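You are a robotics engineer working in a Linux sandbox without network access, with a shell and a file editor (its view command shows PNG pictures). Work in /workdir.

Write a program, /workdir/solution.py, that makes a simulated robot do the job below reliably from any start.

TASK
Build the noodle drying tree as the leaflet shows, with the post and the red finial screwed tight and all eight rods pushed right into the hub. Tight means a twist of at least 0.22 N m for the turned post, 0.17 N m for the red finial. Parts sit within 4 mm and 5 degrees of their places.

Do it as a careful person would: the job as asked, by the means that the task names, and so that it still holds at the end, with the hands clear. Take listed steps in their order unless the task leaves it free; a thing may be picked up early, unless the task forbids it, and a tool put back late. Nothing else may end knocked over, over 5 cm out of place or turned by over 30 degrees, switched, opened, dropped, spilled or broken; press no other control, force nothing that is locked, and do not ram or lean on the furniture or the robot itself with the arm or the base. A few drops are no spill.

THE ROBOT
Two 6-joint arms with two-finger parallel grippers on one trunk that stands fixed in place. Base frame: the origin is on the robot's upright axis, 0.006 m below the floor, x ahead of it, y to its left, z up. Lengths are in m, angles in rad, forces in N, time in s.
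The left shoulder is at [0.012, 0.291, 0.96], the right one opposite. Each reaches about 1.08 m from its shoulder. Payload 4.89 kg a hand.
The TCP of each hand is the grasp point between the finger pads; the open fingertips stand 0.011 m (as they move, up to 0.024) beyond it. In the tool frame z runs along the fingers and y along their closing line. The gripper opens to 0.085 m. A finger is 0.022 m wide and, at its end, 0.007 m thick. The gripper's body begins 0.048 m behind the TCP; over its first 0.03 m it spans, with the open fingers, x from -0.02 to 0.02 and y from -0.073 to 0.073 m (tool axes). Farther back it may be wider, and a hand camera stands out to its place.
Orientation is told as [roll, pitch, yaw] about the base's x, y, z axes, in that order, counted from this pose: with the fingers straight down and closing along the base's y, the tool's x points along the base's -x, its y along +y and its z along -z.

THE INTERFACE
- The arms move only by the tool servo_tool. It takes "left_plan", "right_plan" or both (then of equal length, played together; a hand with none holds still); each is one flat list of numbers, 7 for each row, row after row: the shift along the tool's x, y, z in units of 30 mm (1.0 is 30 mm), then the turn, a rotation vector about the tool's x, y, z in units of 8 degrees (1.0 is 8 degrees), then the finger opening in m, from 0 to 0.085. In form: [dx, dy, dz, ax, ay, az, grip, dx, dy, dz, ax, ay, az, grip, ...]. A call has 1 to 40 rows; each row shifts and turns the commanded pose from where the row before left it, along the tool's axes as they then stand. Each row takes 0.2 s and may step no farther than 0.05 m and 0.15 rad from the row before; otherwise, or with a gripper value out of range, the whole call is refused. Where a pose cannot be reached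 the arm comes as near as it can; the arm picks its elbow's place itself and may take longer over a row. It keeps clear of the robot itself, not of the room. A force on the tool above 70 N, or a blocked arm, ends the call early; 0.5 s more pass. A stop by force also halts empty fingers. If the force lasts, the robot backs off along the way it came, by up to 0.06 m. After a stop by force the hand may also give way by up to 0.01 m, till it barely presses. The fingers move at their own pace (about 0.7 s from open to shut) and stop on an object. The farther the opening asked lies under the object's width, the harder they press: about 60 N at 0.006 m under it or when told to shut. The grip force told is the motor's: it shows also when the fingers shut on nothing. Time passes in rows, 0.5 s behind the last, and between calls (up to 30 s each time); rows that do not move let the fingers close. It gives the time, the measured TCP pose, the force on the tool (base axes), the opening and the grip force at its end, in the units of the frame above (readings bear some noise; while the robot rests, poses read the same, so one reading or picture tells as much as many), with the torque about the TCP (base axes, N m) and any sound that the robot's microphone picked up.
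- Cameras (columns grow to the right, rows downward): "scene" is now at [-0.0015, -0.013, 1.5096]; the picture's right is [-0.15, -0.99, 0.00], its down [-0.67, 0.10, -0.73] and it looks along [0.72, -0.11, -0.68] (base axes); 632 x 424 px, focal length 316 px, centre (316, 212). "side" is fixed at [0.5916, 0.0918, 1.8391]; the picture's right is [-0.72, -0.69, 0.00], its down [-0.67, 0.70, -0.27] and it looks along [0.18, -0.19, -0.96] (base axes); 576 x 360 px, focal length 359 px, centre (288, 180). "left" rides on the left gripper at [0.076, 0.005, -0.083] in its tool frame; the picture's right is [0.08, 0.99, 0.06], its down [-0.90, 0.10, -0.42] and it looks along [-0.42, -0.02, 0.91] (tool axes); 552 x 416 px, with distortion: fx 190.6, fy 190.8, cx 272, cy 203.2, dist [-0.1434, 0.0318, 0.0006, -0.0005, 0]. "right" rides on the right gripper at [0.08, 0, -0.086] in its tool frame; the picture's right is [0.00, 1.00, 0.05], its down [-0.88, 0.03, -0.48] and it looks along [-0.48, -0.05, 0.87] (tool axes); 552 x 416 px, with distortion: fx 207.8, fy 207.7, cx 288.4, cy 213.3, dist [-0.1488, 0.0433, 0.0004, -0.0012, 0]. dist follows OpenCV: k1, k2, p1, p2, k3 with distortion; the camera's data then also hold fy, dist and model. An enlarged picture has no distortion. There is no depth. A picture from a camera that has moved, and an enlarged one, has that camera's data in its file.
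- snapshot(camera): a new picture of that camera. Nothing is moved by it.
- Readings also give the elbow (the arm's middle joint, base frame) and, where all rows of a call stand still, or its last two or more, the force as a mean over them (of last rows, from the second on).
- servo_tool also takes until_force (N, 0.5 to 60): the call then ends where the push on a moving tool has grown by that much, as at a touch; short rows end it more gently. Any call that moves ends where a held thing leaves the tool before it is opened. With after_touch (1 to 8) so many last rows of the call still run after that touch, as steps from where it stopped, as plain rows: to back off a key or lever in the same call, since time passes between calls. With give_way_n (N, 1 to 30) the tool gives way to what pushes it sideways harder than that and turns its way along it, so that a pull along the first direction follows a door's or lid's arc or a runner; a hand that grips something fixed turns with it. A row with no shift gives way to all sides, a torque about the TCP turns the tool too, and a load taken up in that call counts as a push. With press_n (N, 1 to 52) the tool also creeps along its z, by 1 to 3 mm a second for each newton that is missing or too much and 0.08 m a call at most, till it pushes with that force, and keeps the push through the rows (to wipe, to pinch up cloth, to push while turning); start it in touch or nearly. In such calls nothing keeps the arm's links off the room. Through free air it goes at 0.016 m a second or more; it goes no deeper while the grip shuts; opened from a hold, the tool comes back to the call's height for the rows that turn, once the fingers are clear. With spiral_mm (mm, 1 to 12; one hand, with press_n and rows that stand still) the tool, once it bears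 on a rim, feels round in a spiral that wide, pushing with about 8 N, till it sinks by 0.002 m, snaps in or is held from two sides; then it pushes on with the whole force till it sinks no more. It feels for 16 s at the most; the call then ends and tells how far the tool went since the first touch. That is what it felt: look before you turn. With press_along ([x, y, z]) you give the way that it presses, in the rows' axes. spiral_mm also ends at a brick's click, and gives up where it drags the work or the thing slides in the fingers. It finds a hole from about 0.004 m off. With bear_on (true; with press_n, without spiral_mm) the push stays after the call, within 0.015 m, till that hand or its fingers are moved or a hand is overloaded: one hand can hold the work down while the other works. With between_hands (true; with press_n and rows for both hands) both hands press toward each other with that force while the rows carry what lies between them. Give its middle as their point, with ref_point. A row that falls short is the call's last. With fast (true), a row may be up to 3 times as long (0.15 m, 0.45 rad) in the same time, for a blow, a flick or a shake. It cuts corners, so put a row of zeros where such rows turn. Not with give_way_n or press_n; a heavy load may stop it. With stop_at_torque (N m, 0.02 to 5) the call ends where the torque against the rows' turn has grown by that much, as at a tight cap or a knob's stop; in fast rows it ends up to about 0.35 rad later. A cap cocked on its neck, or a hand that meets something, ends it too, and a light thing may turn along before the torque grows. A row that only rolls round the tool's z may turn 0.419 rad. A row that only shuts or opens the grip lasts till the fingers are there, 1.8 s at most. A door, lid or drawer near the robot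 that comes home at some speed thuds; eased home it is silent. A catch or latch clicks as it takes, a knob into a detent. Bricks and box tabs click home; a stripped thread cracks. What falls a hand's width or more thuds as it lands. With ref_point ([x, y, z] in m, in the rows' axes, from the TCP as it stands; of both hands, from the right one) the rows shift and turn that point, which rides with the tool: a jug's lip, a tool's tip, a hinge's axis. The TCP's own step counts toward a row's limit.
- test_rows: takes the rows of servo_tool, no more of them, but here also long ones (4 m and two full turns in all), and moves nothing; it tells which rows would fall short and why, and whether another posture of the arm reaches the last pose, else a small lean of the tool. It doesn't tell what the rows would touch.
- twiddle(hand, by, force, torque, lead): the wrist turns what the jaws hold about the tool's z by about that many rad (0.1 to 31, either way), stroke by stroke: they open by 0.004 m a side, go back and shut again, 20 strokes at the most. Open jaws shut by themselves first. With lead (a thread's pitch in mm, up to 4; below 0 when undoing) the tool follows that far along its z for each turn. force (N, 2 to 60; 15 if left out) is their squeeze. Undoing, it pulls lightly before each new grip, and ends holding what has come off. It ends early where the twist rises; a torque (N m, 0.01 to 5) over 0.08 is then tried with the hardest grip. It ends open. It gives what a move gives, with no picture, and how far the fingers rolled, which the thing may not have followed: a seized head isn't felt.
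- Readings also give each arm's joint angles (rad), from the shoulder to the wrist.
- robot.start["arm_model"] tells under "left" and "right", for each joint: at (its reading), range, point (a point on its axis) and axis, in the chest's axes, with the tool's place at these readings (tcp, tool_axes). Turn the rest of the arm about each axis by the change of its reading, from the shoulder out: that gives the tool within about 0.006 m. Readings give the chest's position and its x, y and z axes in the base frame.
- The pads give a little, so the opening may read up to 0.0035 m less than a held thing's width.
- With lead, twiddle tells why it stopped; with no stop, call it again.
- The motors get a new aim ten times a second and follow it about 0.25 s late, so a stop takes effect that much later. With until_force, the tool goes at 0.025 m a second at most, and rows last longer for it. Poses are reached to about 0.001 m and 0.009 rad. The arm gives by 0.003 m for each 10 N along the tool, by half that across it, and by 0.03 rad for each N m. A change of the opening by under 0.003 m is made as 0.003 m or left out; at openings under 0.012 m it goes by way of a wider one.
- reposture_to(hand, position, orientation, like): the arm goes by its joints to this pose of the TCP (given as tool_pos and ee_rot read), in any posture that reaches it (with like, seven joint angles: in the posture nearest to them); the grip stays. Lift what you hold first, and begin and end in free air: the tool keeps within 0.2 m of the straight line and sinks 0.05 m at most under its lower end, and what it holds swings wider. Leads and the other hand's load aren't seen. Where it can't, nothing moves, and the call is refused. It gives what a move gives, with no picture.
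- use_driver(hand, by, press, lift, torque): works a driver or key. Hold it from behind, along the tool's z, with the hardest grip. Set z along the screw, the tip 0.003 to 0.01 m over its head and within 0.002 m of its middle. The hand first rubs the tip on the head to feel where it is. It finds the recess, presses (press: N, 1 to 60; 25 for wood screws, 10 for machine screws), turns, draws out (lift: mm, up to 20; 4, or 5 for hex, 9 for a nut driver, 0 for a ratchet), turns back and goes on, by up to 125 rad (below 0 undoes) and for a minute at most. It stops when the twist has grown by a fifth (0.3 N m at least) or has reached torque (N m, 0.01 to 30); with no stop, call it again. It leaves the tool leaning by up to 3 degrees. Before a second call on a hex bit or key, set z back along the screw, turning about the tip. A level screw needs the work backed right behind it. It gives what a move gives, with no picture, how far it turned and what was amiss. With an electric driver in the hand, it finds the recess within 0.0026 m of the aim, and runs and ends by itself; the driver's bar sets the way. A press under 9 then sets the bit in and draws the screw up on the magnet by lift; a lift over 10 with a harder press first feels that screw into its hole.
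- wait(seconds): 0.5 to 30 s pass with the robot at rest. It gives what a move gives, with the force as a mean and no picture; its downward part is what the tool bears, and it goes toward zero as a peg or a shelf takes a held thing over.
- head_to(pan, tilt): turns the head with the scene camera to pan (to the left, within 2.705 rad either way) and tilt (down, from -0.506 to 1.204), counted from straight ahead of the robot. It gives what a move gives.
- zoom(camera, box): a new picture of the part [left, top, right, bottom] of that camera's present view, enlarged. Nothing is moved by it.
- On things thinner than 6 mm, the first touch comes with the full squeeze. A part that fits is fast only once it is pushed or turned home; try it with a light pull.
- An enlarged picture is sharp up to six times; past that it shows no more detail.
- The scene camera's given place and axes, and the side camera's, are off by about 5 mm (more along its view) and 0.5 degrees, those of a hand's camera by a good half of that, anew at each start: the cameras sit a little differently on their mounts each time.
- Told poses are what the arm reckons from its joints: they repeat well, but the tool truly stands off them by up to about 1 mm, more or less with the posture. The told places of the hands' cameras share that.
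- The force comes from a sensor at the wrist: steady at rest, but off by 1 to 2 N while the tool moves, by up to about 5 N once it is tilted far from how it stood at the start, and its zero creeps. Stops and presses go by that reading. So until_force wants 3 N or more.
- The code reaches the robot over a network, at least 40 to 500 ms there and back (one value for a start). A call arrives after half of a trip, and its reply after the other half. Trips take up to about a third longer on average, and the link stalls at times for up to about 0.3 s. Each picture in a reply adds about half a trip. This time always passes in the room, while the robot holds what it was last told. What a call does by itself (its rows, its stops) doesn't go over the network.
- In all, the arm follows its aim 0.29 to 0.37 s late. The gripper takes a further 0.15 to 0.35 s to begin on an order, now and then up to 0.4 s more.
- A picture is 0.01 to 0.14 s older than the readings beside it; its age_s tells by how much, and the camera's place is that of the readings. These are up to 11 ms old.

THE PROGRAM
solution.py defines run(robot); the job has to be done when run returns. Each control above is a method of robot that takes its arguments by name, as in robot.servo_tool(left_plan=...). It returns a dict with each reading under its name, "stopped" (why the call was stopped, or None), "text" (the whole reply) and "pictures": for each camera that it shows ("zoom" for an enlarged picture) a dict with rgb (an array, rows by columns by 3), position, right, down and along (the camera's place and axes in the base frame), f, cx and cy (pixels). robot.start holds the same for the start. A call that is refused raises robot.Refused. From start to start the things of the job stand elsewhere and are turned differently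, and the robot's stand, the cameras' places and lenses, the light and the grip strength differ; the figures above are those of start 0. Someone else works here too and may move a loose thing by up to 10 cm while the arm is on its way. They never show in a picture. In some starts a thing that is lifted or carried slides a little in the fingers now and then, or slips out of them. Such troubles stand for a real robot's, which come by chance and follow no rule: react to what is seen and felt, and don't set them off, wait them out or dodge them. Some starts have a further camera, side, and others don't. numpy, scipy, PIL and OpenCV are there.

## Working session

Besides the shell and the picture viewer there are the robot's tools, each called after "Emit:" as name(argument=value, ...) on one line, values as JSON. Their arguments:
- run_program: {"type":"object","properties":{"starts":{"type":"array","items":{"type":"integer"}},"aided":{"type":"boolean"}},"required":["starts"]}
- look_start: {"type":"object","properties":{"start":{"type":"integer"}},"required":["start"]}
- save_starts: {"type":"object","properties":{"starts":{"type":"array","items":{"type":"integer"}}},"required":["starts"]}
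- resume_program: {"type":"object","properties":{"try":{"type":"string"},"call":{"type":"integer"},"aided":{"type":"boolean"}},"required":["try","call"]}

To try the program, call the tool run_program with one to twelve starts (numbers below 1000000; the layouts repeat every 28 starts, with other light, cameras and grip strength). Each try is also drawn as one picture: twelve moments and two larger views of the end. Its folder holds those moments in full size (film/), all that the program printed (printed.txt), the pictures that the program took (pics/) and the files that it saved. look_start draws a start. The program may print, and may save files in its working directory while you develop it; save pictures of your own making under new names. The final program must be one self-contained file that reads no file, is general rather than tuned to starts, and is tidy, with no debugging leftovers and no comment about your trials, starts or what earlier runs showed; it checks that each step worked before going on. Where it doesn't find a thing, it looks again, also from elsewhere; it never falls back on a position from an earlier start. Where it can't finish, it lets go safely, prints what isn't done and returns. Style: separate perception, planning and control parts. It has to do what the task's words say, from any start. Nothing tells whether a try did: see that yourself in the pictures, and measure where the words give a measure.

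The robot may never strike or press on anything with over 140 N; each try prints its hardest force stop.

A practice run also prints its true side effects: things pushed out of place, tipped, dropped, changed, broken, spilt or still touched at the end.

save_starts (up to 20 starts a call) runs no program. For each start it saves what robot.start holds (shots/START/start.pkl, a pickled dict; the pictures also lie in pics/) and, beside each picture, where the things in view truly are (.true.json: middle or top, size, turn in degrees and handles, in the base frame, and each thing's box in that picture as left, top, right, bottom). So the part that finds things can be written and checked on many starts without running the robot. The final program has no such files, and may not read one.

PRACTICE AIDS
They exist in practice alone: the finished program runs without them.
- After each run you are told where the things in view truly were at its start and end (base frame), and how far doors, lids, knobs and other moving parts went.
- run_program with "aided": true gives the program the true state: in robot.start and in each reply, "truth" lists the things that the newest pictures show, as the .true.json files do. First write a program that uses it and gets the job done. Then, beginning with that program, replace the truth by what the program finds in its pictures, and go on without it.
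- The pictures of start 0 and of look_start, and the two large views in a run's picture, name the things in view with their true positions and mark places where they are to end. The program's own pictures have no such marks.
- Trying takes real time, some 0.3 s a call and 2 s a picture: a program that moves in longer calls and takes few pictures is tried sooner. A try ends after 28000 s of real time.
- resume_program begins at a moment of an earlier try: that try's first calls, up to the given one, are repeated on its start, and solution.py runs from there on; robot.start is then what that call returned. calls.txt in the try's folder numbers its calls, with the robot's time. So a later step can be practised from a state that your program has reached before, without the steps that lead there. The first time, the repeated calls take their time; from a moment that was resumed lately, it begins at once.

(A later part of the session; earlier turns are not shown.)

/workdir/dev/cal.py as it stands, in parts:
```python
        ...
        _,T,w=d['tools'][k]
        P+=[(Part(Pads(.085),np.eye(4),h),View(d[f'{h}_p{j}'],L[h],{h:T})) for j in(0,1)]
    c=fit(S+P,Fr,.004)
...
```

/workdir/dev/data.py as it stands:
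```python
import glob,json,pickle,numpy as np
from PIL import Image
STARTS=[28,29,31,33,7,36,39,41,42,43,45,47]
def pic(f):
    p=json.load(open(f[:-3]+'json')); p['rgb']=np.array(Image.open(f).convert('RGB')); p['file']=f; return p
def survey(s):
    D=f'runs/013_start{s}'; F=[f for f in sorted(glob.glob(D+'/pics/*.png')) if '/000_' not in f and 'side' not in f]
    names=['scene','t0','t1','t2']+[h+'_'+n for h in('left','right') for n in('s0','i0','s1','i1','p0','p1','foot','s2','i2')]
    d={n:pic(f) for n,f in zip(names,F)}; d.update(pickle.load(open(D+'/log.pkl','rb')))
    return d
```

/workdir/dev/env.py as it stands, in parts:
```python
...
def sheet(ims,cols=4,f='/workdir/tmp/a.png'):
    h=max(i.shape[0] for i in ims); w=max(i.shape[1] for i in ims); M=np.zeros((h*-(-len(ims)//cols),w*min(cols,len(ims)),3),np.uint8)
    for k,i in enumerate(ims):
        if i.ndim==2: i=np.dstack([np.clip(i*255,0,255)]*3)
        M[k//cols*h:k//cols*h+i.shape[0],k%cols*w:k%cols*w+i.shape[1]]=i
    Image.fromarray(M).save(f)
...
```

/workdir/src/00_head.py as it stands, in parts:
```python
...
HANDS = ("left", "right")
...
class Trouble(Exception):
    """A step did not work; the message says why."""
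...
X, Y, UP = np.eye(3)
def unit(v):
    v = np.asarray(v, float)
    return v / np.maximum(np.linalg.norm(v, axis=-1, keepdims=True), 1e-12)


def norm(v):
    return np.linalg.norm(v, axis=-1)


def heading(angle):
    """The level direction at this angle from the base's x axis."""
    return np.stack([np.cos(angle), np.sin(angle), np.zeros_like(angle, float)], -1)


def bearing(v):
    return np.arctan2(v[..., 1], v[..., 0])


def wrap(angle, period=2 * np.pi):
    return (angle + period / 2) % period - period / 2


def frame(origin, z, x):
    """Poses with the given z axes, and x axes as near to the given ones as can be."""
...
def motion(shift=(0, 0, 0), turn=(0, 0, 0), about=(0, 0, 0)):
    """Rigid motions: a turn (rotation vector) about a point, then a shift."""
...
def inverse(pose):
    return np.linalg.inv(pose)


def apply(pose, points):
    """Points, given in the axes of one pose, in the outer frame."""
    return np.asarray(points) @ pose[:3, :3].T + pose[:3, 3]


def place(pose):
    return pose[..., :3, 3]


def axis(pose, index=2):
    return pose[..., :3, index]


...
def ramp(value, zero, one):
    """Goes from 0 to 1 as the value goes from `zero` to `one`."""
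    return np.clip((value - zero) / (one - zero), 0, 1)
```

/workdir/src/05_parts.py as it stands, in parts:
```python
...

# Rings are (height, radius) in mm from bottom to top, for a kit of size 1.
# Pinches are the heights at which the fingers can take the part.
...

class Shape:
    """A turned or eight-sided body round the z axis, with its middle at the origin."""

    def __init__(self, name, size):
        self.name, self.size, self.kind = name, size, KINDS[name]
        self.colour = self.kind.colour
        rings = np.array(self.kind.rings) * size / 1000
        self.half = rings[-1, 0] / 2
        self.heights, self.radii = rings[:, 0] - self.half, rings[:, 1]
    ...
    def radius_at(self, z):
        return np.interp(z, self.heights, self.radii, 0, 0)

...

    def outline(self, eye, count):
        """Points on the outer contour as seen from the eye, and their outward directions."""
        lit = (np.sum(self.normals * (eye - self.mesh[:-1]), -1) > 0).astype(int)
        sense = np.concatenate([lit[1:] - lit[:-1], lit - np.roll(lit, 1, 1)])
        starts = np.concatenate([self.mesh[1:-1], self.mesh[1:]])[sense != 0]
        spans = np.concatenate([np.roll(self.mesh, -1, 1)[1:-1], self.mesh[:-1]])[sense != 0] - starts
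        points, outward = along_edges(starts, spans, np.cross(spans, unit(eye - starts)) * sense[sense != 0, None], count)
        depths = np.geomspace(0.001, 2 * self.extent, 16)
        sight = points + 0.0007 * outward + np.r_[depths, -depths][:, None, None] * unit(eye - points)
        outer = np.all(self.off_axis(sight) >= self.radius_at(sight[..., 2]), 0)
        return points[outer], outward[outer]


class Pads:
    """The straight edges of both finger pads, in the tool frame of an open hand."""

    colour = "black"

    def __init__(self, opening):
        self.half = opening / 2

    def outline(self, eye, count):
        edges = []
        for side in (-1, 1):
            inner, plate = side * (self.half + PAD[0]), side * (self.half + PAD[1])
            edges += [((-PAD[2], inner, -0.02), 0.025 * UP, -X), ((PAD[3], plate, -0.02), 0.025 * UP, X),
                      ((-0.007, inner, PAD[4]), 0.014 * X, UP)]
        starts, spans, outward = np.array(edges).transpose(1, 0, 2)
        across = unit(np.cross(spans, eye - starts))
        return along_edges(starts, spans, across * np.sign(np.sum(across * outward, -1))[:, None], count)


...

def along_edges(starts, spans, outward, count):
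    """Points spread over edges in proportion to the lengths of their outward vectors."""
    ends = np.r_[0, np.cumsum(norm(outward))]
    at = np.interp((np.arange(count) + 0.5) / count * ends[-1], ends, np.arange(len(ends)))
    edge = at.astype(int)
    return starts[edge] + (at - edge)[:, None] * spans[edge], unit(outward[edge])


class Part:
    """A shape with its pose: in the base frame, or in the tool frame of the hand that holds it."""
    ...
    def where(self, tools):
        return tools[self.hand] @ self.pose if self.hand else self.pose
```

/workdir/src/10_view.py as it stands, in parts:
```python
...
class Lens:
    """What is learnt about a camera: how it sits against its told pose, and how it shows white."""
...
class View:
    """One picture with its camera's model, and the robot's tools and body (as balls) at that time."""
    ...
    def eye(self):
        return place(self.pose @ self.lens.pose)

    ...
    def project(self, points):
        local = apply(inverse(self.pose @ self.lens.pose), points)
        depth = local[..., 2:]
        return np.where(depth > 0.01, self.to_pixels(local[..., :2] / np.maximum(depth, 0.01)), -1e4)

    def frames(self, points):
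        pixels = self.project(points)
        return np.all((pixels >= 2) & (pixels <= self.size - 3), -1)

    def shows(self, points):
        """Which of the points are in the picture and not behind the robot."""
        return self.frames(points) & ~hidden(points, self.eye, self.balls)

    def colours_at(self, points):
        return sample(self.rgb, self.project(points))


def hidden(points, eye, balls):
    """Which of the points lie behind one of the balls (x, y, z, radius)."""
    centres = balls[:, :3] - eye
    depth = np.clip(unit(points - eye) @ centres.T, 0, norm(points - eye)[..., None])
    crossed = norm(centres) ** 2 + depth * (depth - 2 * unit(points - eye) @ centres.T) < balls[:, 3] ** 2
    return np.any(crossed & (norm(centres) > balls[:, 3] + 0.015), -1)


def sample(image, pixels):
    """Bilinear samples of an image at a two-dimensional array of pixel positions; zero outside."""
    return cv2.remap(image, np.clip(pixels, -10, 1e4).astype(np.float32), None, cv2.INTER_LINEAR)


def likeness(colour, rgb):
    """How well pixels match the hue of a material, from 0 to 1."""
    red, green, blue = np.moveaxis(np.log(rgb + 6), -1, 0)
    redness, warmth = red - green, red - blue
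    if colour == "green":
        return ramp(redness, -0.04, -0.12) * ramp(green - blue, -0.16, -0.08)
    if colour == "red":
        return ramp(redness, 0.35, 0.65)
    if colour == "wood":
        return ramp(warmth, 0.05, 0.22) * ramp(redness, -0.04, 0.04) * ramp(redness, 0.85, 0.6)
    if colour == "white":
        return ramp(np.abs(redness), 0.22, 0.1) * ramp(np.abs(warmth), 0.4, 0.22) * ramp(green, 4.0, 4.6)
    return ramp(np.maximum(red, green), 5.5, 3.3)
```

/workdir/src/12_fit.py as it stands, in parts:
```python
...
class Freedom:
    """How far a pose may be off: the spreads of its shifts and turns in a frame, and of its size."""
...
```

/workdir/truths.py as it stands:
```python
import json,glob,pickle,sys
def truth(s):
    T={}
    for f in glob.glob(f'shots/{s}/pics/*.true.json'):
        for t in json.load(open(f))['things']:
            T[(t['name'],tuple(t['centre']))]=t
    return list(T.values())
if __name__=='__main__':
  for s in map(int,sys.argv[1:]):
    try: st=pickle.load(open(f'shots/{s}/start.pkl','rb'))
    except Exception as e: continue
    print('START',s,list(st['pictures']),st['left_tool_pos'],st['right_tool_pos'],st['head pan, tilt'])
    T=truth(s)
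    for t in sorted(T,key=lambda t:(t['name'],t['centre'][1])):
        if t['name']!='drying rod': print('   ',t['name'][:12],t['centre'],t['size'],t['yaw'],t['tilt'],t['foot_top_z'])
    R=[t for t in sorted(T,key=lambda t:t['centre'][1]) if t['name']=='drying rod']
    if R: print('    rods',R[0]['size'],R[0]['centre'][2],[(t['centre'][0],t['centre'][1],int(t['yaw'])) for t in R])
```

View /workdir/tmp/a.png

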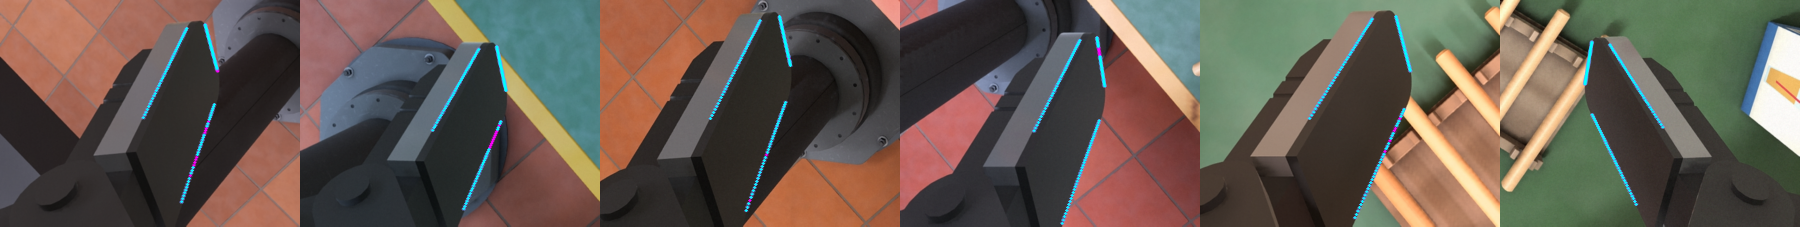

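```bash
cd /workdir && cat > dev/t1.py <<'E'
from env import *
cal=pickle.load(open('tmp/cal.pkl','rb'))
KINDS['ins']=Kind('wood',32,[(0,8),(.01,8)],[])
R=[]
for s in STARTS:
    d=survey(s); L={}
    for k in cal[s][0]: L[k]=Lens(); L[k].pose,L[k].white=cal[s][0][k]
    V=[View(d[f'{h}_i{k}'],L[h]) for h in HANDS for k in range(3)]; sz=cal[s][2]
    foot=Part(Shape('foot',sz),motion(cal[s][1]))
    fit([(foot,v) for v in V],[Freedom(v,.003,.0005,v.pose) for v in V],.003)
    p=Part(Shape('ins',sz),motion(cal[s][1]+.015*sz*UP))
    c=fit([(p,v) for v in V],[Freedom(p,.005,0,p.pose,.1)],.003)
    r=np.r_[(place(p.pose)-cal[s][1])*1000/sz,norm(axis(p.pose))*8]
    V=[View(d[f'{h}_s{k}'],L[h]) for h in HANDS for k in range(3)]+V
    for n in('hub','post','finial'):
        t=[t for t in d['truth'] if n in t['name']][0]; sh=Shape(n,sz); best=None
        for T in([motion(t['centre'],[0,0,np.radians(t['yaw'])])] if n!='post' else [frame(t['centre'],heading(a),UP) for a in np.radians(t['yaw']+np.arange(4)*90.)]):
            p=Part(sh,T); c=np.mean(fit([(p,v) for v in V],[Freedom(p,.005,.05 if n=='post' else [0,0,.05],p.pose,.02)],.005))
            if best is None or c>best[0]: best=c,p.pose
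        r=np.r_[r,best[0],(place(best[1])-t['centre'])[2]*1000,(norm(axis(best[1]))-1)*100]
    R.append(r)
print(np.median(R,0).round(2),np.std(R,0).round(2),sep='\n')
E
python3 dev/t1.py; for p in "[0,.00125,.011,.011,.0112]" "[-.0003,.001,.011,.011,.0112]" "[0,.001,.011,.011,.0112]" "[0,.0015,.011,.011,.0112]"; do python3 dev/cal.py $p | tail -2; done
```

```text
[-0.02 -0.   14.82  7.73  0.57  0.53 -0.53  0.47  0.79  0.64  0.56  1.77 -1.24]
[0.03 0.03 0.03 0.03 0.1  0.95 0.42 0.13 1.57 0.78 0.1  0.97 0.87]
[ 0.11 -0.17  0.46 -0.35 -0.83  0.88 -2.9   1.04  0.04  0.23]
[0.47 0.39 0.76 0.32 1.66 1.66 3.95 2.67 2.5  2.39]
[ 0.14 -0.16  0.17 -0.5  -0.81  1.09 -2.12  1.78 -0.01  0.3 ]
[0.47 0.38 0.77 0.31 1.65 1.66 3.92 2.69 2.49 2.45]
[ 0.   -0.18  0.38 -0.33 -0.82  1.3  -2.76  1.75  0.01  0.31]
[0.5  0.4  0.76 0.31 1.67 1.65 3.94 2.71 2.73 2.84]
[ 0.15 -0.16  0.48 -0.35 -0.82  0.6  -2.99  0.54 -0.    0.34]
[0.46 0.38 0.76 0.32 1.67 1.68 3.96 2.66 2.44 2.46]
```

```bash
cd /workdir && python3 - <<'E'
s=open('src/05_parts.py').read()
a=s.index('# Rings are'); b=s.index('class Shape')
s=s[:a]+'''# All figures are in mm and degrees, for a kit of size 1. Rings are (height, radius) from bottom to top.
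# Pinches are the heights where fingers can hold the part. Rests are the ways it can lie on the table
# or in its rack: (tilt of its axis, height of its middle).
Kind = namedtuple("Kind", "colour sides rings pinches rests")
KINDS = {
    "foot": Kind("white", 96, [(0, 92), (4, 95), (26, 95), (30, 91)], [], [(0, 15)]),
    "post": Kind("beech", 32,
                 [(0, 3.5), (12, 3.5), (12, 20), (21.5, 20), (30, 13.3), (38, 16.2), (45, 15), (151, 15),
                  (159, 18), (166.8, 18), (166.8, 9), (209, 9), (210.3, 7.7), (210.3, 3.5), (222, 3.5)],
                 [17, 58, 70, 82, 94, 106, 120, 136, 182, 192], [(90.8, 18.8)]),
    "hub": Kind("walnut", 8, [(0, 43.9), (26, 43.9), (26, 18.8), (44, 18.8)], [35, 13],
                [(0, 22), (180, 22), (90, 44), (144, 29)]),
    "finial": Kind("red", 32, [(0, 11.3), (6, 11.3), (11.4, 19), (23, 19), (28, 17), (30, 4)], [17.5],
                   [(0, 15), (90, 19), (180, 15)]),
    "rod": Kind("beech", 24, [(0, 5), (1.5, 6), (168.5, 6), (170, 5)], [8, 60, 85, 110, 162], [(90, 24), (90, 6)]),
}


'''+s[b:]
a=s.index('class Pads'); b=s.index('def along_edges')
s=s[:a]+'''class Pads:
    """The straight edges of both finger pads of a fully open hand, in its tool frame."""

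    colour = "black"

    @staticmethod
    def outline(eye, count):
        edges = []
        for side in (-1, 1):
            edges += [((-0.011, side * 0.0426, -0.02), 0.025 * UP, -X),
                      ((0.011, side * 0.044, -0.02), 0.025 * UP, X),
                      ((-0.007, side * 0.0426, 0.0113), 0.014 * X, UP)]
        starts, spans, outward = np.array(edges).transpose(1, 0, 2)
        across = unit(np.cross(spans, eye - starts))
        return along_edges(starts, spans, across * np.sign(np.sum(across * outward, -1))[:, None], count)


'''+s[b:]
open('src/05_parts.py','w').write(s)
s=open('src/10_view.py').read().replace('colour == "wood"','colour in ("beech", "walnut")')
s=s.replace('''    def colours_at(self, points):
        return sample(self.rgb, self.project(points))
''','''    def colours_at(self, points):
        return sample(self.rgb, self.project(points))

    @cached_property
    def table_tone(self):
        tone = np.log(self.rgb[::3, ::3].mean(-1) + 6)
        return np.average(tone, weights=likeness("green", self.rgb[::3, ::3]) + 1e-3)

    def evidence(self, colour, points):
        """How well the picture matches a material at these points, by hue and by brightness."""
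        rgb = self.colours_at(points)
        tone = np.log(rgb.mean(-1) + 6) - self.table_tone
        limits = {"white": (0.0, 0.5), "beech": (-0.4, 0.6), "walnut": (0.4, -0.3), "red": (-1.2, -0.6)}
        return likeness(colour, rgb) * ramp(tone, *limits[colour])
''')
open('src/10_view.py','w').write(s)
s=open('dev/cal.py').read().replace('Pads(.085)','Pads'); s='\n'.join(l for l in s.split('\n') if not l.startswith('PAD')); open('dev/cal.py','w').write(s)
E
cat > src/14_search.py <<'E'
def level_grid(low, high, cell):
    """Points of a level grid between two corners, at the height of the first."""
    x, y = np.meshgrid(np.arange(low[0], high[0], cell), np.arange(low[1], high[1], cell), indexing="ij")
    return np.stack([x, y, np.full_like(x, low[2])], -1)


def shadow(shape, pose, eye, cell):
    """A mask, centred on the part, of what it covers of the level plane through its middle."""
    rays = apply(pose, shape.mesh) - eye
    cast = (eye + rays * (pose[2, 3] - eye[2]) / np.minimum(rays[..., 2:], -0.02) - place(pose))[..., 1::-1] / cell
    half = int(np.abs(cast).max()) + 5
    mask = np.zeros((2 * half + 1, 2 * half + 1), np.uint8)
    for band in np.concatenate([cast[:-1], cast[1:]], 1):
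        cv2.fillConvexPoly(mask, cv2.convexHull(np.round(16 * (band + half)).astype(np.int32)), 1, shift=4)
    return mask


def resting_poses(shape):
    """For each way that the part can lie: its poses over the origin, at all distinct headings."""
    for tilt, height in shape.kind.rests:
        period = 2 * np.pi / (shape.kind.sides if tilt % 180 == 0 else 2 if shape.name == "rod" else 1)
        yaws = np.arange(0, period, max(0.01, 0.4 * shape.radius * (tilt % 180 > 0)) / shape.extent)
        yield motion(UP * height * shape.size / 1000, yaws[:, None] * UP) @ motion(turn=np.radians(tilt) * Y)


def guesses(shape, view, table, centre, radius, count):
    """The likeliest resting poses of a part within `radius` of a spot, from patches of its colour."""
    cell, found = 0.003, []
    middle = np.r_[centre[:2], table.height]
    for poses in resting_poses(shape):
        poses = motion(middle) @ poses
        grid = level_grid(place(poses[0]) - (radius + shape.extent) * (X + Y), middle + radius + shape.extent, cell)
        evidence = view.evidence(shape.colour, grid).astype(np.float32)
        allowed = (table.margin(grid) > 0.01) & (norm(grid - place(poses[0])) < radius)
        scores = []
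        for pose in poses:
            inside = shadow(shape, pose, view.eye, cell)
            around = cv2.dilate(inside, np.ones((5, 5), np.uint8)) - inside
            scores.append(cv2.filter2D(evidence, -1, np.float32(inside / inside.sum() - around / around.sum())))
        best = np.max(scores, 0) * allowed
        for i, j in np.argwhere((best == ndimage.maximum_filter(best, 11)) & (best > 0.15)):
            pose = poses[np.argmax([score[i, j] for score in scores])]
            found.append((best[i, j], motion(grid[i, j] - place(pose)) @ pose))
    return [pose for _, pose in sorted(found, key=lambda item: -item[0])[:count]]


def lying_freedom(part, shift=0.006, turn=0.08):
    return Freedom(part, [shift, shift, 0.0008], [0.005, 0.005, turn], motion(place(part.pose)))


def colour_share(part, view):
    """How much of the part's expected area has its colour."""
    pose = part.where(view.tools)
    rim, _ = part.shape.outline(apply(inverse(pose), view.eye), 60)
    inner = apply(pose, np.concatenate([rim * share for share in (0.3, 0.6, 0.8)]))
    return np.average(view.evidence(part.shape.colour, inner[None])[0], weights=view.shows(inner) + 1e-6)


def recognise(shape, view, table, centre, radius, count):
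    """(match, part) for the distinct parts of this shape that lie near a spot, best match first."""
    fitted = []
    for pose in guesses(shape, view, table, centre, radius, count):
        part = Part(shape, pose)
        match = fit([(part, view)], [lying_freedom(part)], 0.006)[0]
        if match > 0.6 and colour_share(part, view) > 0.45 and view.frames(apply(part.pose, shape.mesh)).all():
            fitted.append((match, part))
    distinct = []
    for match, part in sorted(fitted, key=lambda item: -item[0]):
        if not any(overlap(part, other) for _, other in distinct):
            distinct.append((match, part))
    return distinct


def overlap(part, other):
    """Whether two lying parts would take up the same space."""
    spine = apply(inverse(other.pose) @ part.pose, np.linspace(-0.6, 0.6, 7)[:, None] * part.shape.half * UP)
    return np.sum(other.shape.distance(spine) < 0.004) >= 2


class Table:
    """The green top: its height, its outline, and the other things that stand on it."""

    CELL, LAYER, TALLEST = 0.004, 0.008, 0.3

    def __init__(self, view, height):
        self.height, self.space = height, None
        self.grid = level_grid((0.3, -1.2, height), (1.6, 1.2), self.CELL)
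        green = ndimage.binary_opening(likeness("green", view.colours_at(self.grid)) > 0.5, iterations=2)
        labels, count = ndimage.label(green)
        if not count:
            raise Trouble("the table is not in sight")
        top = self.grid[labels == 1 + np.bincount(labels.ravel())[1:].argmax()]
        centre, sides, angle = cv2.minAreaRect(np.float32(top[:, :2]))
        self.pose, self.half = motion((*centre, height), np.radians(angle) * UP), np.array(sides) / 2
        self.grid = level_grid(top.min(0) - 0.1 * (X + Y), top.max(0) + 0.1, self.CELL)

    def margin(self, points):
        """How far points lie inside the table's edge."""
        return np.min(self.half - np.abs(apply(inverse(self.pose), points)[..., :2]), -1)

    def map_clutter(self, views, parts):
        """Finds where something other than the parts hides the green, and how tall it can be at most."""
        greens = [np.float32(likeness("green", view.rgb) > 0.5) for view in views]
        covered = self.margin(self.grid) > 0.02
        for view, green in zip(views, greens):
            covered &= sample(green, view.project(self.grid)) < 0.9
        racks = np.zeros_like(covered)
        for part in parts:
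            floor = apply(inverse(part.pose), self.grid * (1, 1, 0) + part.pose[2, 3] * UP)
            if part.shape.name == "rod":
                racks |= covered & (part.shape.distance(floor) < 0.045)
            else:
                covered &= part.shape.distance(floor) > 0.004
        things = ndimage.binary_opening(covered & ~racks, np.ones((3, 3)))
        levels = np.arange(self.LAYER, self.TALLEST, self.LAYER)
        columns = self.grid[things][:, None] + levels[:, None] * UP
        solid = np.ones(columns.shape[:2], bool)
        for view, green in zip(views, greens):
            solid &= sample(cv2.erode(green, np.ones((3, 3))), view.project(columns)) < 0.5
        self.tops = np.zeros(covered.shape)
        self.tops[things] = np.maximum(np.max(solid * levels, 1), 0.024)
        filled = np.arange(0, self.TALLEST + 0.15, self.LAYER) <= self.tops[..., None] - (self.tops[..., None] == 0)
        spacing = (self.CELL, self.CELL, self.LAYER)
        self.space = np.float32(ndimage.distance_transform_edt(~filled, spacing)
                                - ndimage.distance_transform_edt(filled, spacing) + self.CELL * (filled - 0.5))

    def clutter_distance(self, points):
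        cells = (points - self.grid[0, 0]) / (self.CELL, self.CELL, self.LAYER)
        return ndimage.map_coordinates(self.space, np.moveaxis(cells, -1, 0), order=1, mode="nearest")


E
python3 - <<'E'
s=open('/workdir/src/05_parts.py').read()
s=s.replace('''    def outline(self, eye, count):
        """Points on''','''    @cached_property
    def distances(self):
        """Signed distance to the surface, by distance from the axis and height, in steps of half a mm."""
        off_axis, z = np.meshgrid(np.arange(0, 0.25, 0.0005), np.arange(-0.25, 0.25, 0.0005), indexing="ij")
        solid = off_axis < self.radius_at(z)
        return 0.0005 * (ndimage.distance_transform_edt(~solid) - ndimage.distance_transform_edt(solid) + solid - 0.5)

    def distance(self, points):
        row = np.minimum(self.off_axis(points) / 0.0005 + 0.5, 499).astype(int)
        return self.distances[row, np.clip(points[..., 2] / 0.0005 + 500.5, 0, 999).astype(int)]

    def outline(self, eye, count):
        """Points on''')
open('/workdir/src/05_parts.py','w').write(s)
E
python3 dev/cal.py | tail -2
cat > dev/det.py <<'E'
from env import *
cal=pickle.load(open('tmp/cal.pkl','rb')); ims=[]; W={}
for s in STARTS:
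    t0=time.time(); d=survey(s); L={}
    for k in cal[s][0]: L[k]=Lens(); L[k].pose,L[k].white=cal[s][0][k]
    sz=cal[s][2]; sc=View(d['scene'],L['scene']); tb=Table(sc,cal[s][1][2]-.015*sz)
    H=[View(d[f'{h}_s{k}'],L[h]) for h in HANDS for k in range(3)]; TV=[View(d[f't{k}'],L['scene']) for k in range(3)]
    T=list({(t['name'],tuple(t['centre'])):t for t in d['truth']}.values()); msg=[]; parts=[]
    for n in KINDS:
        sh=Shape(n,sz); tr=np.array([t['centre'] for t in T if n in t['name'] and 'block' not in t['name']])
        G=guesses(sh,sc,tb,place(tb.pose),.8,14 if n=='rod' else 5)
        rank=''.join('1' if norm(tr-place(g)).min()<.025 else '0' for g in G); got=[]; bad=[]
        for g in G:
            if any(overlap(Part(sh,g),p) for p in parts): continue
            v=([v for v in TV if v.frames(apply(g,sh.mesh*1.1)).all()]+[sc])[0]
            for m,p in recognise(sh,v,tb,place(g),.04,4):
                if any(overlap(p,q) for q in parts): continue
                e=norm(tr-place(p.pose)).min()
                if e<.006: got.append((m,colour_share(p,v),-e*1000)); parts.append(p)
                else: bad.append((round(m,2),round(colour_share(p,v),2),round(e,3)))
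        msg.append(f'{n} {rank} {len(got)} {np.round(np.min(got,0),2).tolist() if got else ""} {"BAD%s"%np.array(bad).tolist() if bad else ""}'+(' FLIP' if n in('hub','finial') and parts[-1].pose[2,2]<.9 else ''))
    t1=time.time(); tb.map_clutter(H+TV+[sc],parts)
    print(s,*msg,round(t1-t0,1),round(time.time()-t1,1))
    im=cv2.applyColorMap(np.uint8(np.sqrt(tb.tops/.3)*255),cv2.COLORMAP_JET)[...,::-1]; o=np.uint8(np.clip(sc.colours_at(tb.grid),0,255))
    ims.append(np.where(tb.tops[...,None]>0,im,o)[::-1,::-1])
    pickle.dump((tb.__dict__,[(p.shape.name,p.pose) for p in parts],sz,d['start']),open(f'tmp/world{s}.pkl','wb'))
sheet(ims,4)
E
python3 dev/det.py
```

```text
[ 0.14 -0.16  0.53 -0.32 -0.82  0.57 -3.13  0.42  0.01  0.3 ]
[0.46 0.39 0.75 0.32 1.67 1.68 3.97 2.65 2.45 2.44]
28 foot 10000 1 [1.0, 1.0, -2.19]  post 10000 1 [0.92, 0.87, -2.13]  hub 11000 1 [0.96, 0.91, -2.28]  finial 11100 1 [0.97, 1.0, -2.13]  rod 11101110011010 6 [0.95, 0.78, -2.59] BAD[[0.95, 0.78, 0.027], [0.94, 0.95, 0.026], [0.92, 0.87, 0.024], [0.98, 0.95, 0.025], [0.98, 0.95, 0.025], [0.92, 0.87, 0.024], [1.0, 0.92, 0.025], [0.84, 0.86, 0.017], [1.0, 0.92, 0.025], [1.0, 0.87, 0.025], [0.89, 0.8, 0.007], [1.0, 0.95, 0.025], [0.85, 0.89, 0.019], [1.0, 0.95, 0.025], [0.98, 0.89, 0.025], [0.98, 0.89, 0.025], [1.0, 0.92, 0.024], [0.95, 0.78, 0.027], [0.92, 0.87, 0.024], [0.95, 0.78, 0.027], [0.92, 0.87, 0.024]] 4.4 1.2
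29 foot 10000 1 [1.0, 1.0, -1.27]  post 10000 1 [0.98, 0.8, -2.2]  hub 11111 1 [0.89, 0.96, -1.13]  finial 111 1 [1.0, 1.0, -1.23]  rod 00110110011100 7 [1.0, 0.73, -3.35] BAD[[1.0, 0.87, 0.026], [1.0, 0.84, 0.027], [0.96, 0.88, 0.027], [0.96, 0.85, 0.027], [0.89, 0.73, 0.011], [1.0, 0.87, 0.027], [1.0, 0.84, 0.027], [1.0, 0.87, 0.026], [0.96, 0.85, 0.027], [0.96, 0.89, 0.026], [0.88, 0.86, 0.015], [0.96, 0.85, 0.027], [0.96, 0.88, 0.028], [1.0, 0.73, 0.026]] 3.9 1.0
31 foot 10000 1 [1.0, 1.0, -1.21]  post 10000 1 [0.99, 0.71, -1.81]  hub 10000 1 [0.89, 0.85, -1.85] BAD[[0.69, 0.49, 0.272]] finial 111 1 [1.0, 1.0, -1.93]  rod 01010011011001 7 [0.99, 0.75, -3.41] BAD[[1.0, 0.98, 0.027], [0.99, 0.95, 0.026], [1.0, 0.97, 0.026], [1.0, 0.91, 0.026], [0.85, 0.93, 0.008], [1.0, 0.9, 0.028], [1.0, 0.95, 0.027], [0.99, 0.95, 0.026], [1.0, 0.76, 0.03], [1.0, 0.82, 0.029], [1.0, 0.76, 0.03], [1.0, 0.83, 0.029], [1.0, 0.95, 0.027], [1.0, 0.95, 0.027], [1.0, 0.9, 0.028], [1.0, 0.82, 0.029], [1.0, 0.9, 0.028]] 4.1 0.9
33 foot 10000 1 [1.0, 1.0, -0.51]  post 10000 1 [0.86, 0.8, -1.39]  hub 10110 1 [0.95, 0.88, -0.47]  finial 1111 1 [0.99, 1.0, -0.31]  rod 10101010100101 7 [0.95, 0.76, -1.18] BAD[[0.96, 0.83, 0.028], [0.94, 0.76, 0.029], [0.96, 0.84, 0.028], [0.94, 0.76, 0.029], [0.93, 0.9, 0.027], [0.96, 0.78, 0.028], [0.93, 0.9, 0.027], [0.95, 0.83, 0.028], [0.94, 0.76, 0.029], [0.95, 0.78, 0.027], [0.96, 0.87, 0.026], [0.95, 0.79, 0.027], [0.96, 0.87, 0.026], [0.95, 0.79, 0.027], [1.0, 0.91, 0.026], [0.97, 0.87, 0.026], [1.0, 0.91, 0.026], [0.97, 0.87, 0.027]] 4.1 1.0
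7 foot 10000 1 [1.0, 1.0, -1.09]  post 10000 1 [0.93, 0.75, -1.55]  hub 11000 1 [0.93, 0.96, -1.85]  finial 111 1 [0.95, 1.0, -1.16]  rod 11010101011100 8 [0.89, 0.73, -3.81] BAD[[0.95, 0.88, 0.023], [0.91, 0.75, 0.024], [0.92, 0.84, 0.024], [0.91, 0.74, 0.026], [0.92, 0.84, 0.025], [0.91, 0.74, 0.026], [0.95, 0.88, 0.023], [0.91, 0.75, 0.025], [1.0, 0.77, 0.028], [1.0, 0.82, 0.028], [1.0, 0.83, 0.027], [1.0, 0.85, 0.028], [1.0, 0.83, 0.028], [1.0, 0.82, 0.028], [1.0, 0.77, 0.028], [1.0, 0.83, 0.028], [1.0, 0.85, 0.028]] 4.1 1.4
36 foot 10000 1 [1.0, 1.0, -0.53]  post 10000 1 [0.97, 0.58, -0.93]  hub 11000 1 [0.97, 1.0, -1.6]  finial 11111 1 [0.93, 0.99, -0.61]  rod 10010101011000 7 [0.9, 0.54, -2.35] BAD[[0.91, 0.6, 0.029], [0.9, 0.68, 0.029], [0.79, 0.59, 0.014], [0.9, 0.68, 0.029], [1.0, 0.68, 0.029], [1.0, 0.54, 0.03], [0.91, 0.68, 0.031], [0.89, 0.56, 0.032], [0.92, 0.6, 0.03], [0.96, 0.69, 0.028], [0.96, 0.7, 0.031], [0.88, 0.68, 0.009], [0.96, 0.68, 0.031], [0.8, 0.68, 0.019], [0.96, 0.68, 0.031], [0.64, 0.85, 0.288], [0.96, 0.73, 0.031]] 4.5 1.0
39 foot 10000 1 [1.0, 1.0, -1.7]  post 10000 1 [0.87, 0.81, -1.16]  hub 11000 1 [0.95, 0.84, -0.74] BAD[[0.8, 0.85, 0.265], [0.65, 0.84, 0.307]] finial 11110 1 [1.0, 1.0, -2.17]  rod 01011001000111 7 [0.94, 0.5, -4.48] BAD[[1.0, 0.76, 0.03], [1.0, 0.68, 0.031], [1.0, 0.72, 0.03], [1.0, 0.65, 0.03], [1.0, 0.72, 0.03], [1.0, 0.65, 0.03], [1.0, 0.65, 0.03], [1.0, 0.72, 0.03], [0.86, 0.89, 0.046], [0.84, 0.87, 0.023], [0.77, 0.83, 0.034], [0.94, 0.51, 0.028], [0.99, 0.56, 0.029], [0.86, 0.89, 0.046], [0.84, 0.87, 0.023]] 6.0 1.7
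41 foot 10000 1 [0.88, 0.99, -1.08]  post 10000 1 [0.96, 0.94, -1.55]  hub 10000 1 [0.92, 0.84, -2.03]  finial 111 1 [1.0, 1.0, -2.12]  rod 01101011111110 8 [0.89, 0.76, -3.23] BAD[[0.92, 0.89, 0.029], [0.88, 0.78, 0.03], [0.88, 0.85, 0.032], [0.87, 0.78, 0.032], [0.93, 0.77, 0.033], [0.88, 0.85, 0.032], [0.92, 0.77, 0.032], [1.0, 0.92, 0.024], [0.65, 0.77, 0.028], [0.63, 0.77, 0.007], [0.92, 0.92, 0.025], [1.0, 0.91, 0.025], [1.0, 0.9, 0.026], [0.92, 0.92, 0.025], [1.0, 0.9, 0.026], [1.0, 0.9, 0.026]] 7.0 1.7
42 foot 10000 1 [1.0, 1.0, -0.82]  post 10000 1 [0.97, 0.96, -0.82] BAD[[0.69, 0.53, 0.441]] hub 11100 1 [1.0, 0.76, -1.92]  finial 11100 1 [1.0, 1.0, -1.47]  rod 11110011111110 8 [1.0, 0.61, -3.59] BAD[[1.0, 0.85, 0.023], [1.0, 0.72, 0.024], [1.0, 0.72, 0.024], [1.0, 0.85, 0.022], [1.0, 0.77, 0.028], [1.0, 0.74, 0.027], [1.0, 0.78, 0.027], [1.0, 0.74, 0.028], [0.94, 0.92, 0.028], [0.9, 0.95, 0.027], [1.0, 0.67, 0.024], [1.0, 0.72, 0.024], [1.0, 0.62, 0.024], [1.0, 0.67, 0.023], [0.94, 0.92, 0.027], [0.92, 0.95, 0.025]] 6.6 1.5
43 foot 10000 1 [1.0, 1.0, -0.66]  post 10000 1 [1.0, 0.78, -0.65]  hub 10000 1 [0.88, 0.87, -1.46]  finial 11100 1 [0.98, 1.0, -0.57]  rod 01100011010110 7 [0.97, 0.85, -1.45] BAD[[0.95, 0.86, 0.026], [1.0, 0.96, 0.027], [1.0, 0.96, 0.027], [0.95, 0.86, 0.025], [0.93, 0.92, 0.025], [0.95, 0.97, 0.027], [0.9, 0.93, 0.009], [0.95, 0.96, 0.029], [0.96, 0.95, 0.027], [0.96, 0.95, 0.027]] 7.1 1.8
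45 foot 10000 1 [1.0, 1.0, -0.86]  post 10000 1 [0.87, 0.92, -2.46]  hub 10100 1 [0.95, 0.86, -0.82]  finial 11100 1 [0.99, 1.0, -0.55]  rod 11111101101010 8 [0.87, 0.74, -1.64] BAD[[1.0, 0.91, 0.025], [1.0, 0.81, 0.025], [1.0, 0.89, 0.026], [1.0, 0.88, 0.024], [1.0, 0.88, 0.025], [1.0, 0.81, 0.025], [1.0, 0.88, 0.025], [1.0, 0.89, 0.026], [1.0, 0.89, 0.026], [1.0, 0.91, 0.025], [1.0, 0.81, 0.025], [0.94, 0.92, 0.027], [0.88, 0.83, 0.028], [0.93, 0.75, 0.029]] 7.2 1.5
47 foot 10000 1 [1.0, 1.0, -1.09]  post 10000 1 [0.88, 0.92, -1.43]  hub 11000 1 [0.91, 0.73, -2.44]  finial 111 1 [0.99, 1.0, -1.62]  rod 01100010111011 8 [0.93, 0.93, -2.46] BAD[[0.96, 0.95, 0.029], [0.92, 0.97, 0.029], [0.91, 0.94, 0.028], [0.91, 0.94, 0.028], [0.98, 0.99, 0.027], [0.95, 0.98, 0.026], [0.95, 0.96, 0.026], [0.93, 0.95, 0.029], [0.92, 0.97, 0.029], [0.92, 0.97, 0.029], [0.93, 0.99, 0.028], [0.93, 0.95, 0.029], [0.93, 1.0, 0.028]] 8.1 1.6
```

View /workdir/tmp/a.png

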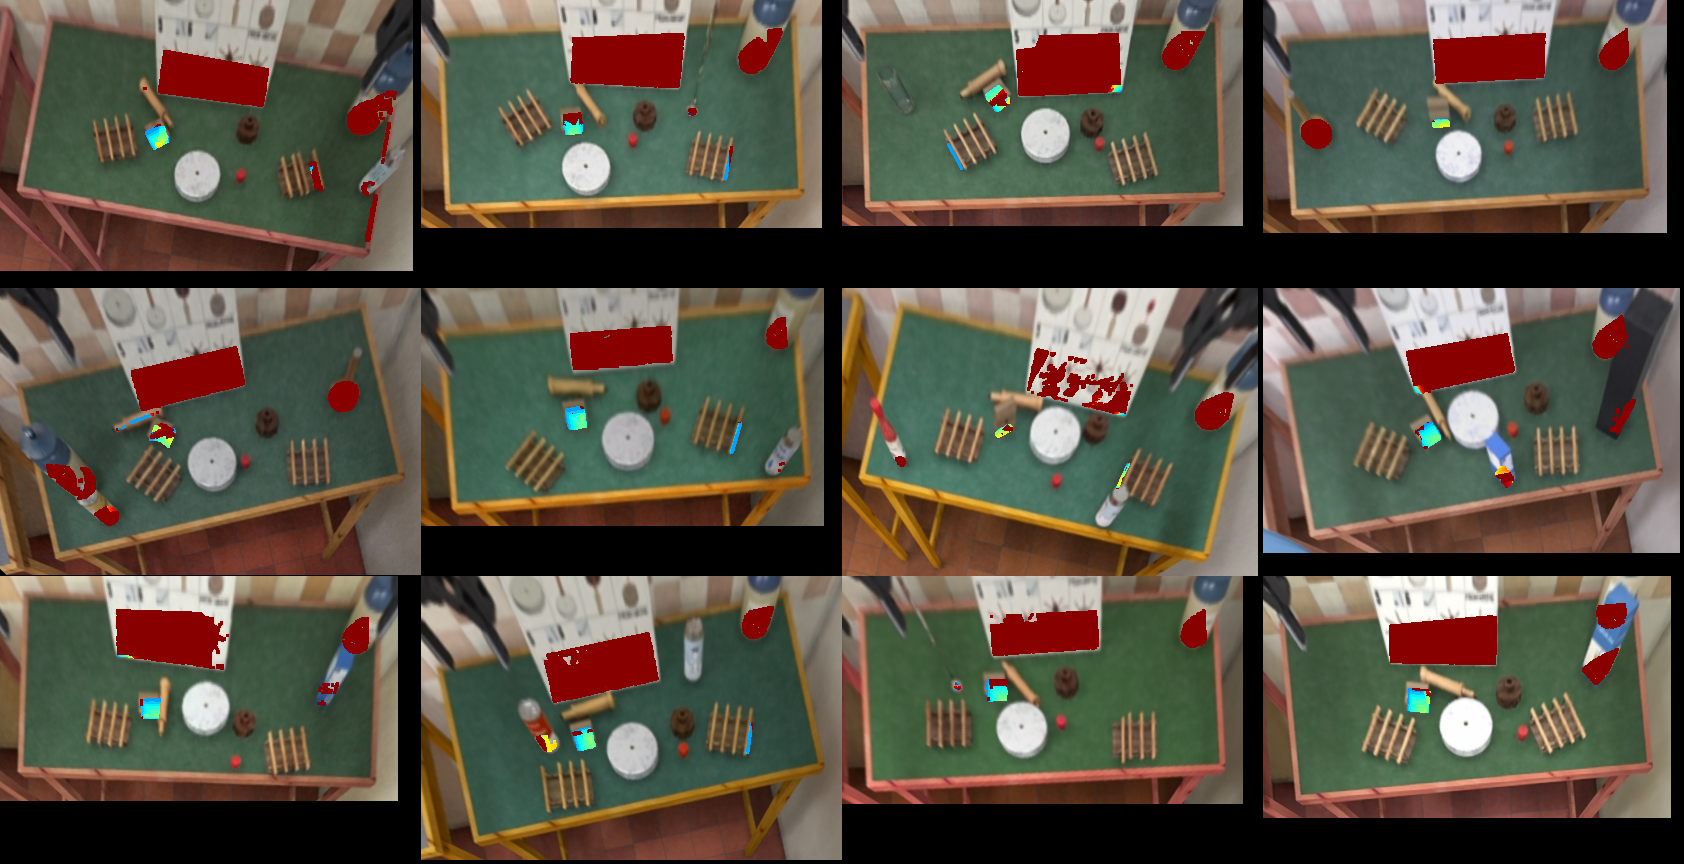

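```bash
cd /workdir && cat > dev/t1.py <<'E'
from env import *
from scipy.optimize import minimize
cal=pickle.load(open('tmp/cal.pkl','rb'))
for s in (39,41,31,42):
    d=survey(s); L={}
    for k in cal[s][0]: L[k]=Lens(); L[k].pose,L[k].white=cal[s][0][k]
    tb=pickle.load(open(f'tmp/world{s}.pkl','rb'))[0]; yaw=wrap(bearing(axis(tb['pose'],0)),np.pi/2); n=heading(yaw); t=np.cross(UP,n)
    V=[View(d['scene'],L['scene'])]+[View(d[f'{h}_s{k}'],L[h]) for h in HANDS for k in(1,2)]
    f=np.r_[cal[s][1][:2],tb['height']]; u,z=np.meshgrid(np.arange(-.1,.08,.002),np.arange(.02,.2,.002))
    def sc(x):
        P=f+u[...,None]*t+z[...,None]*UP+(x[0]+x[1]*z+x[2]*u)[...,None]*n; I=[v.colours_at(P).mean(-1) for v in V]
        return -np.nanmean([np.corrcoef(I[0][i>0],i[i>0])[0,1] if (i>0).sum()>500 else 0 for i in I[1:]])
    x=min(([a,b,0] for a in np.arange(.1,.25,.006) for b in(.2,.3,.4)),key=sc); r=minimize(sc,x,method='Powell')
    print(s,r.x,r.fun,'gap at rod height',r.x[0]+r.x[1]*.198*cal[s][2]-.1885*cal[s][2])
from truths import truth
for s in range(20):
    R=[t for t in truth(s) if 'rod' in t['name']]; R.sort(key=lambda t:t['centre'][1])
    if len(R)==8:
        for G in(R[:4],R[4:]):
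            C=np.array([t['centre'] for t in G]); a=heading(np.radians(np.median([t['yaw']%180 for t in G]))); C-=C.mean(0)
            if np.ptp(C@np.cross(UP,a))>.006 or np.ptp(C[:,2])>.002 or np.abs(np.diff(np.sort(C@a))).min()<.035: print(s,np.round(C@a*1000),np.round(C@np.cross(UP,a)*1000),np.round(C[:,2]*1000),[t['yaw'] for t in G])
E
python3 dev/t1.py 2>&1 | cut -c1-150 | head -24
```

```text
numpy/lib/_function_base_impl.py:3065: RuntimeWarning: 
  c /= stddev[:, None]
numpy/lib/_function_base_impl.py:3066: RuntimeWarning: 
  c /= stddev[None, :]
39 [0.1567 0.5746 0.021 ] -0.9256683518717631 gap at rod height 0.08116137893577485
41 [ 0.1738  0.5258 -0.0317] -0.9083116686954789 gap at rod height 0.08680856494933867
31 [ 0.1737  0.5782 -0.0213] -0.9075048946562138 gap at rod height 0.1006149763555732
42 [0.1911 0.4681 0.1532] -0.9028016588894817 gap at rod height 0.09943356427429004
0 [-66.  -7.  16.  57.] [-0. -1.  0.  1.] [0. 0. 0. 0.] [103.0, 103.0, 103.0, 103.0]
```

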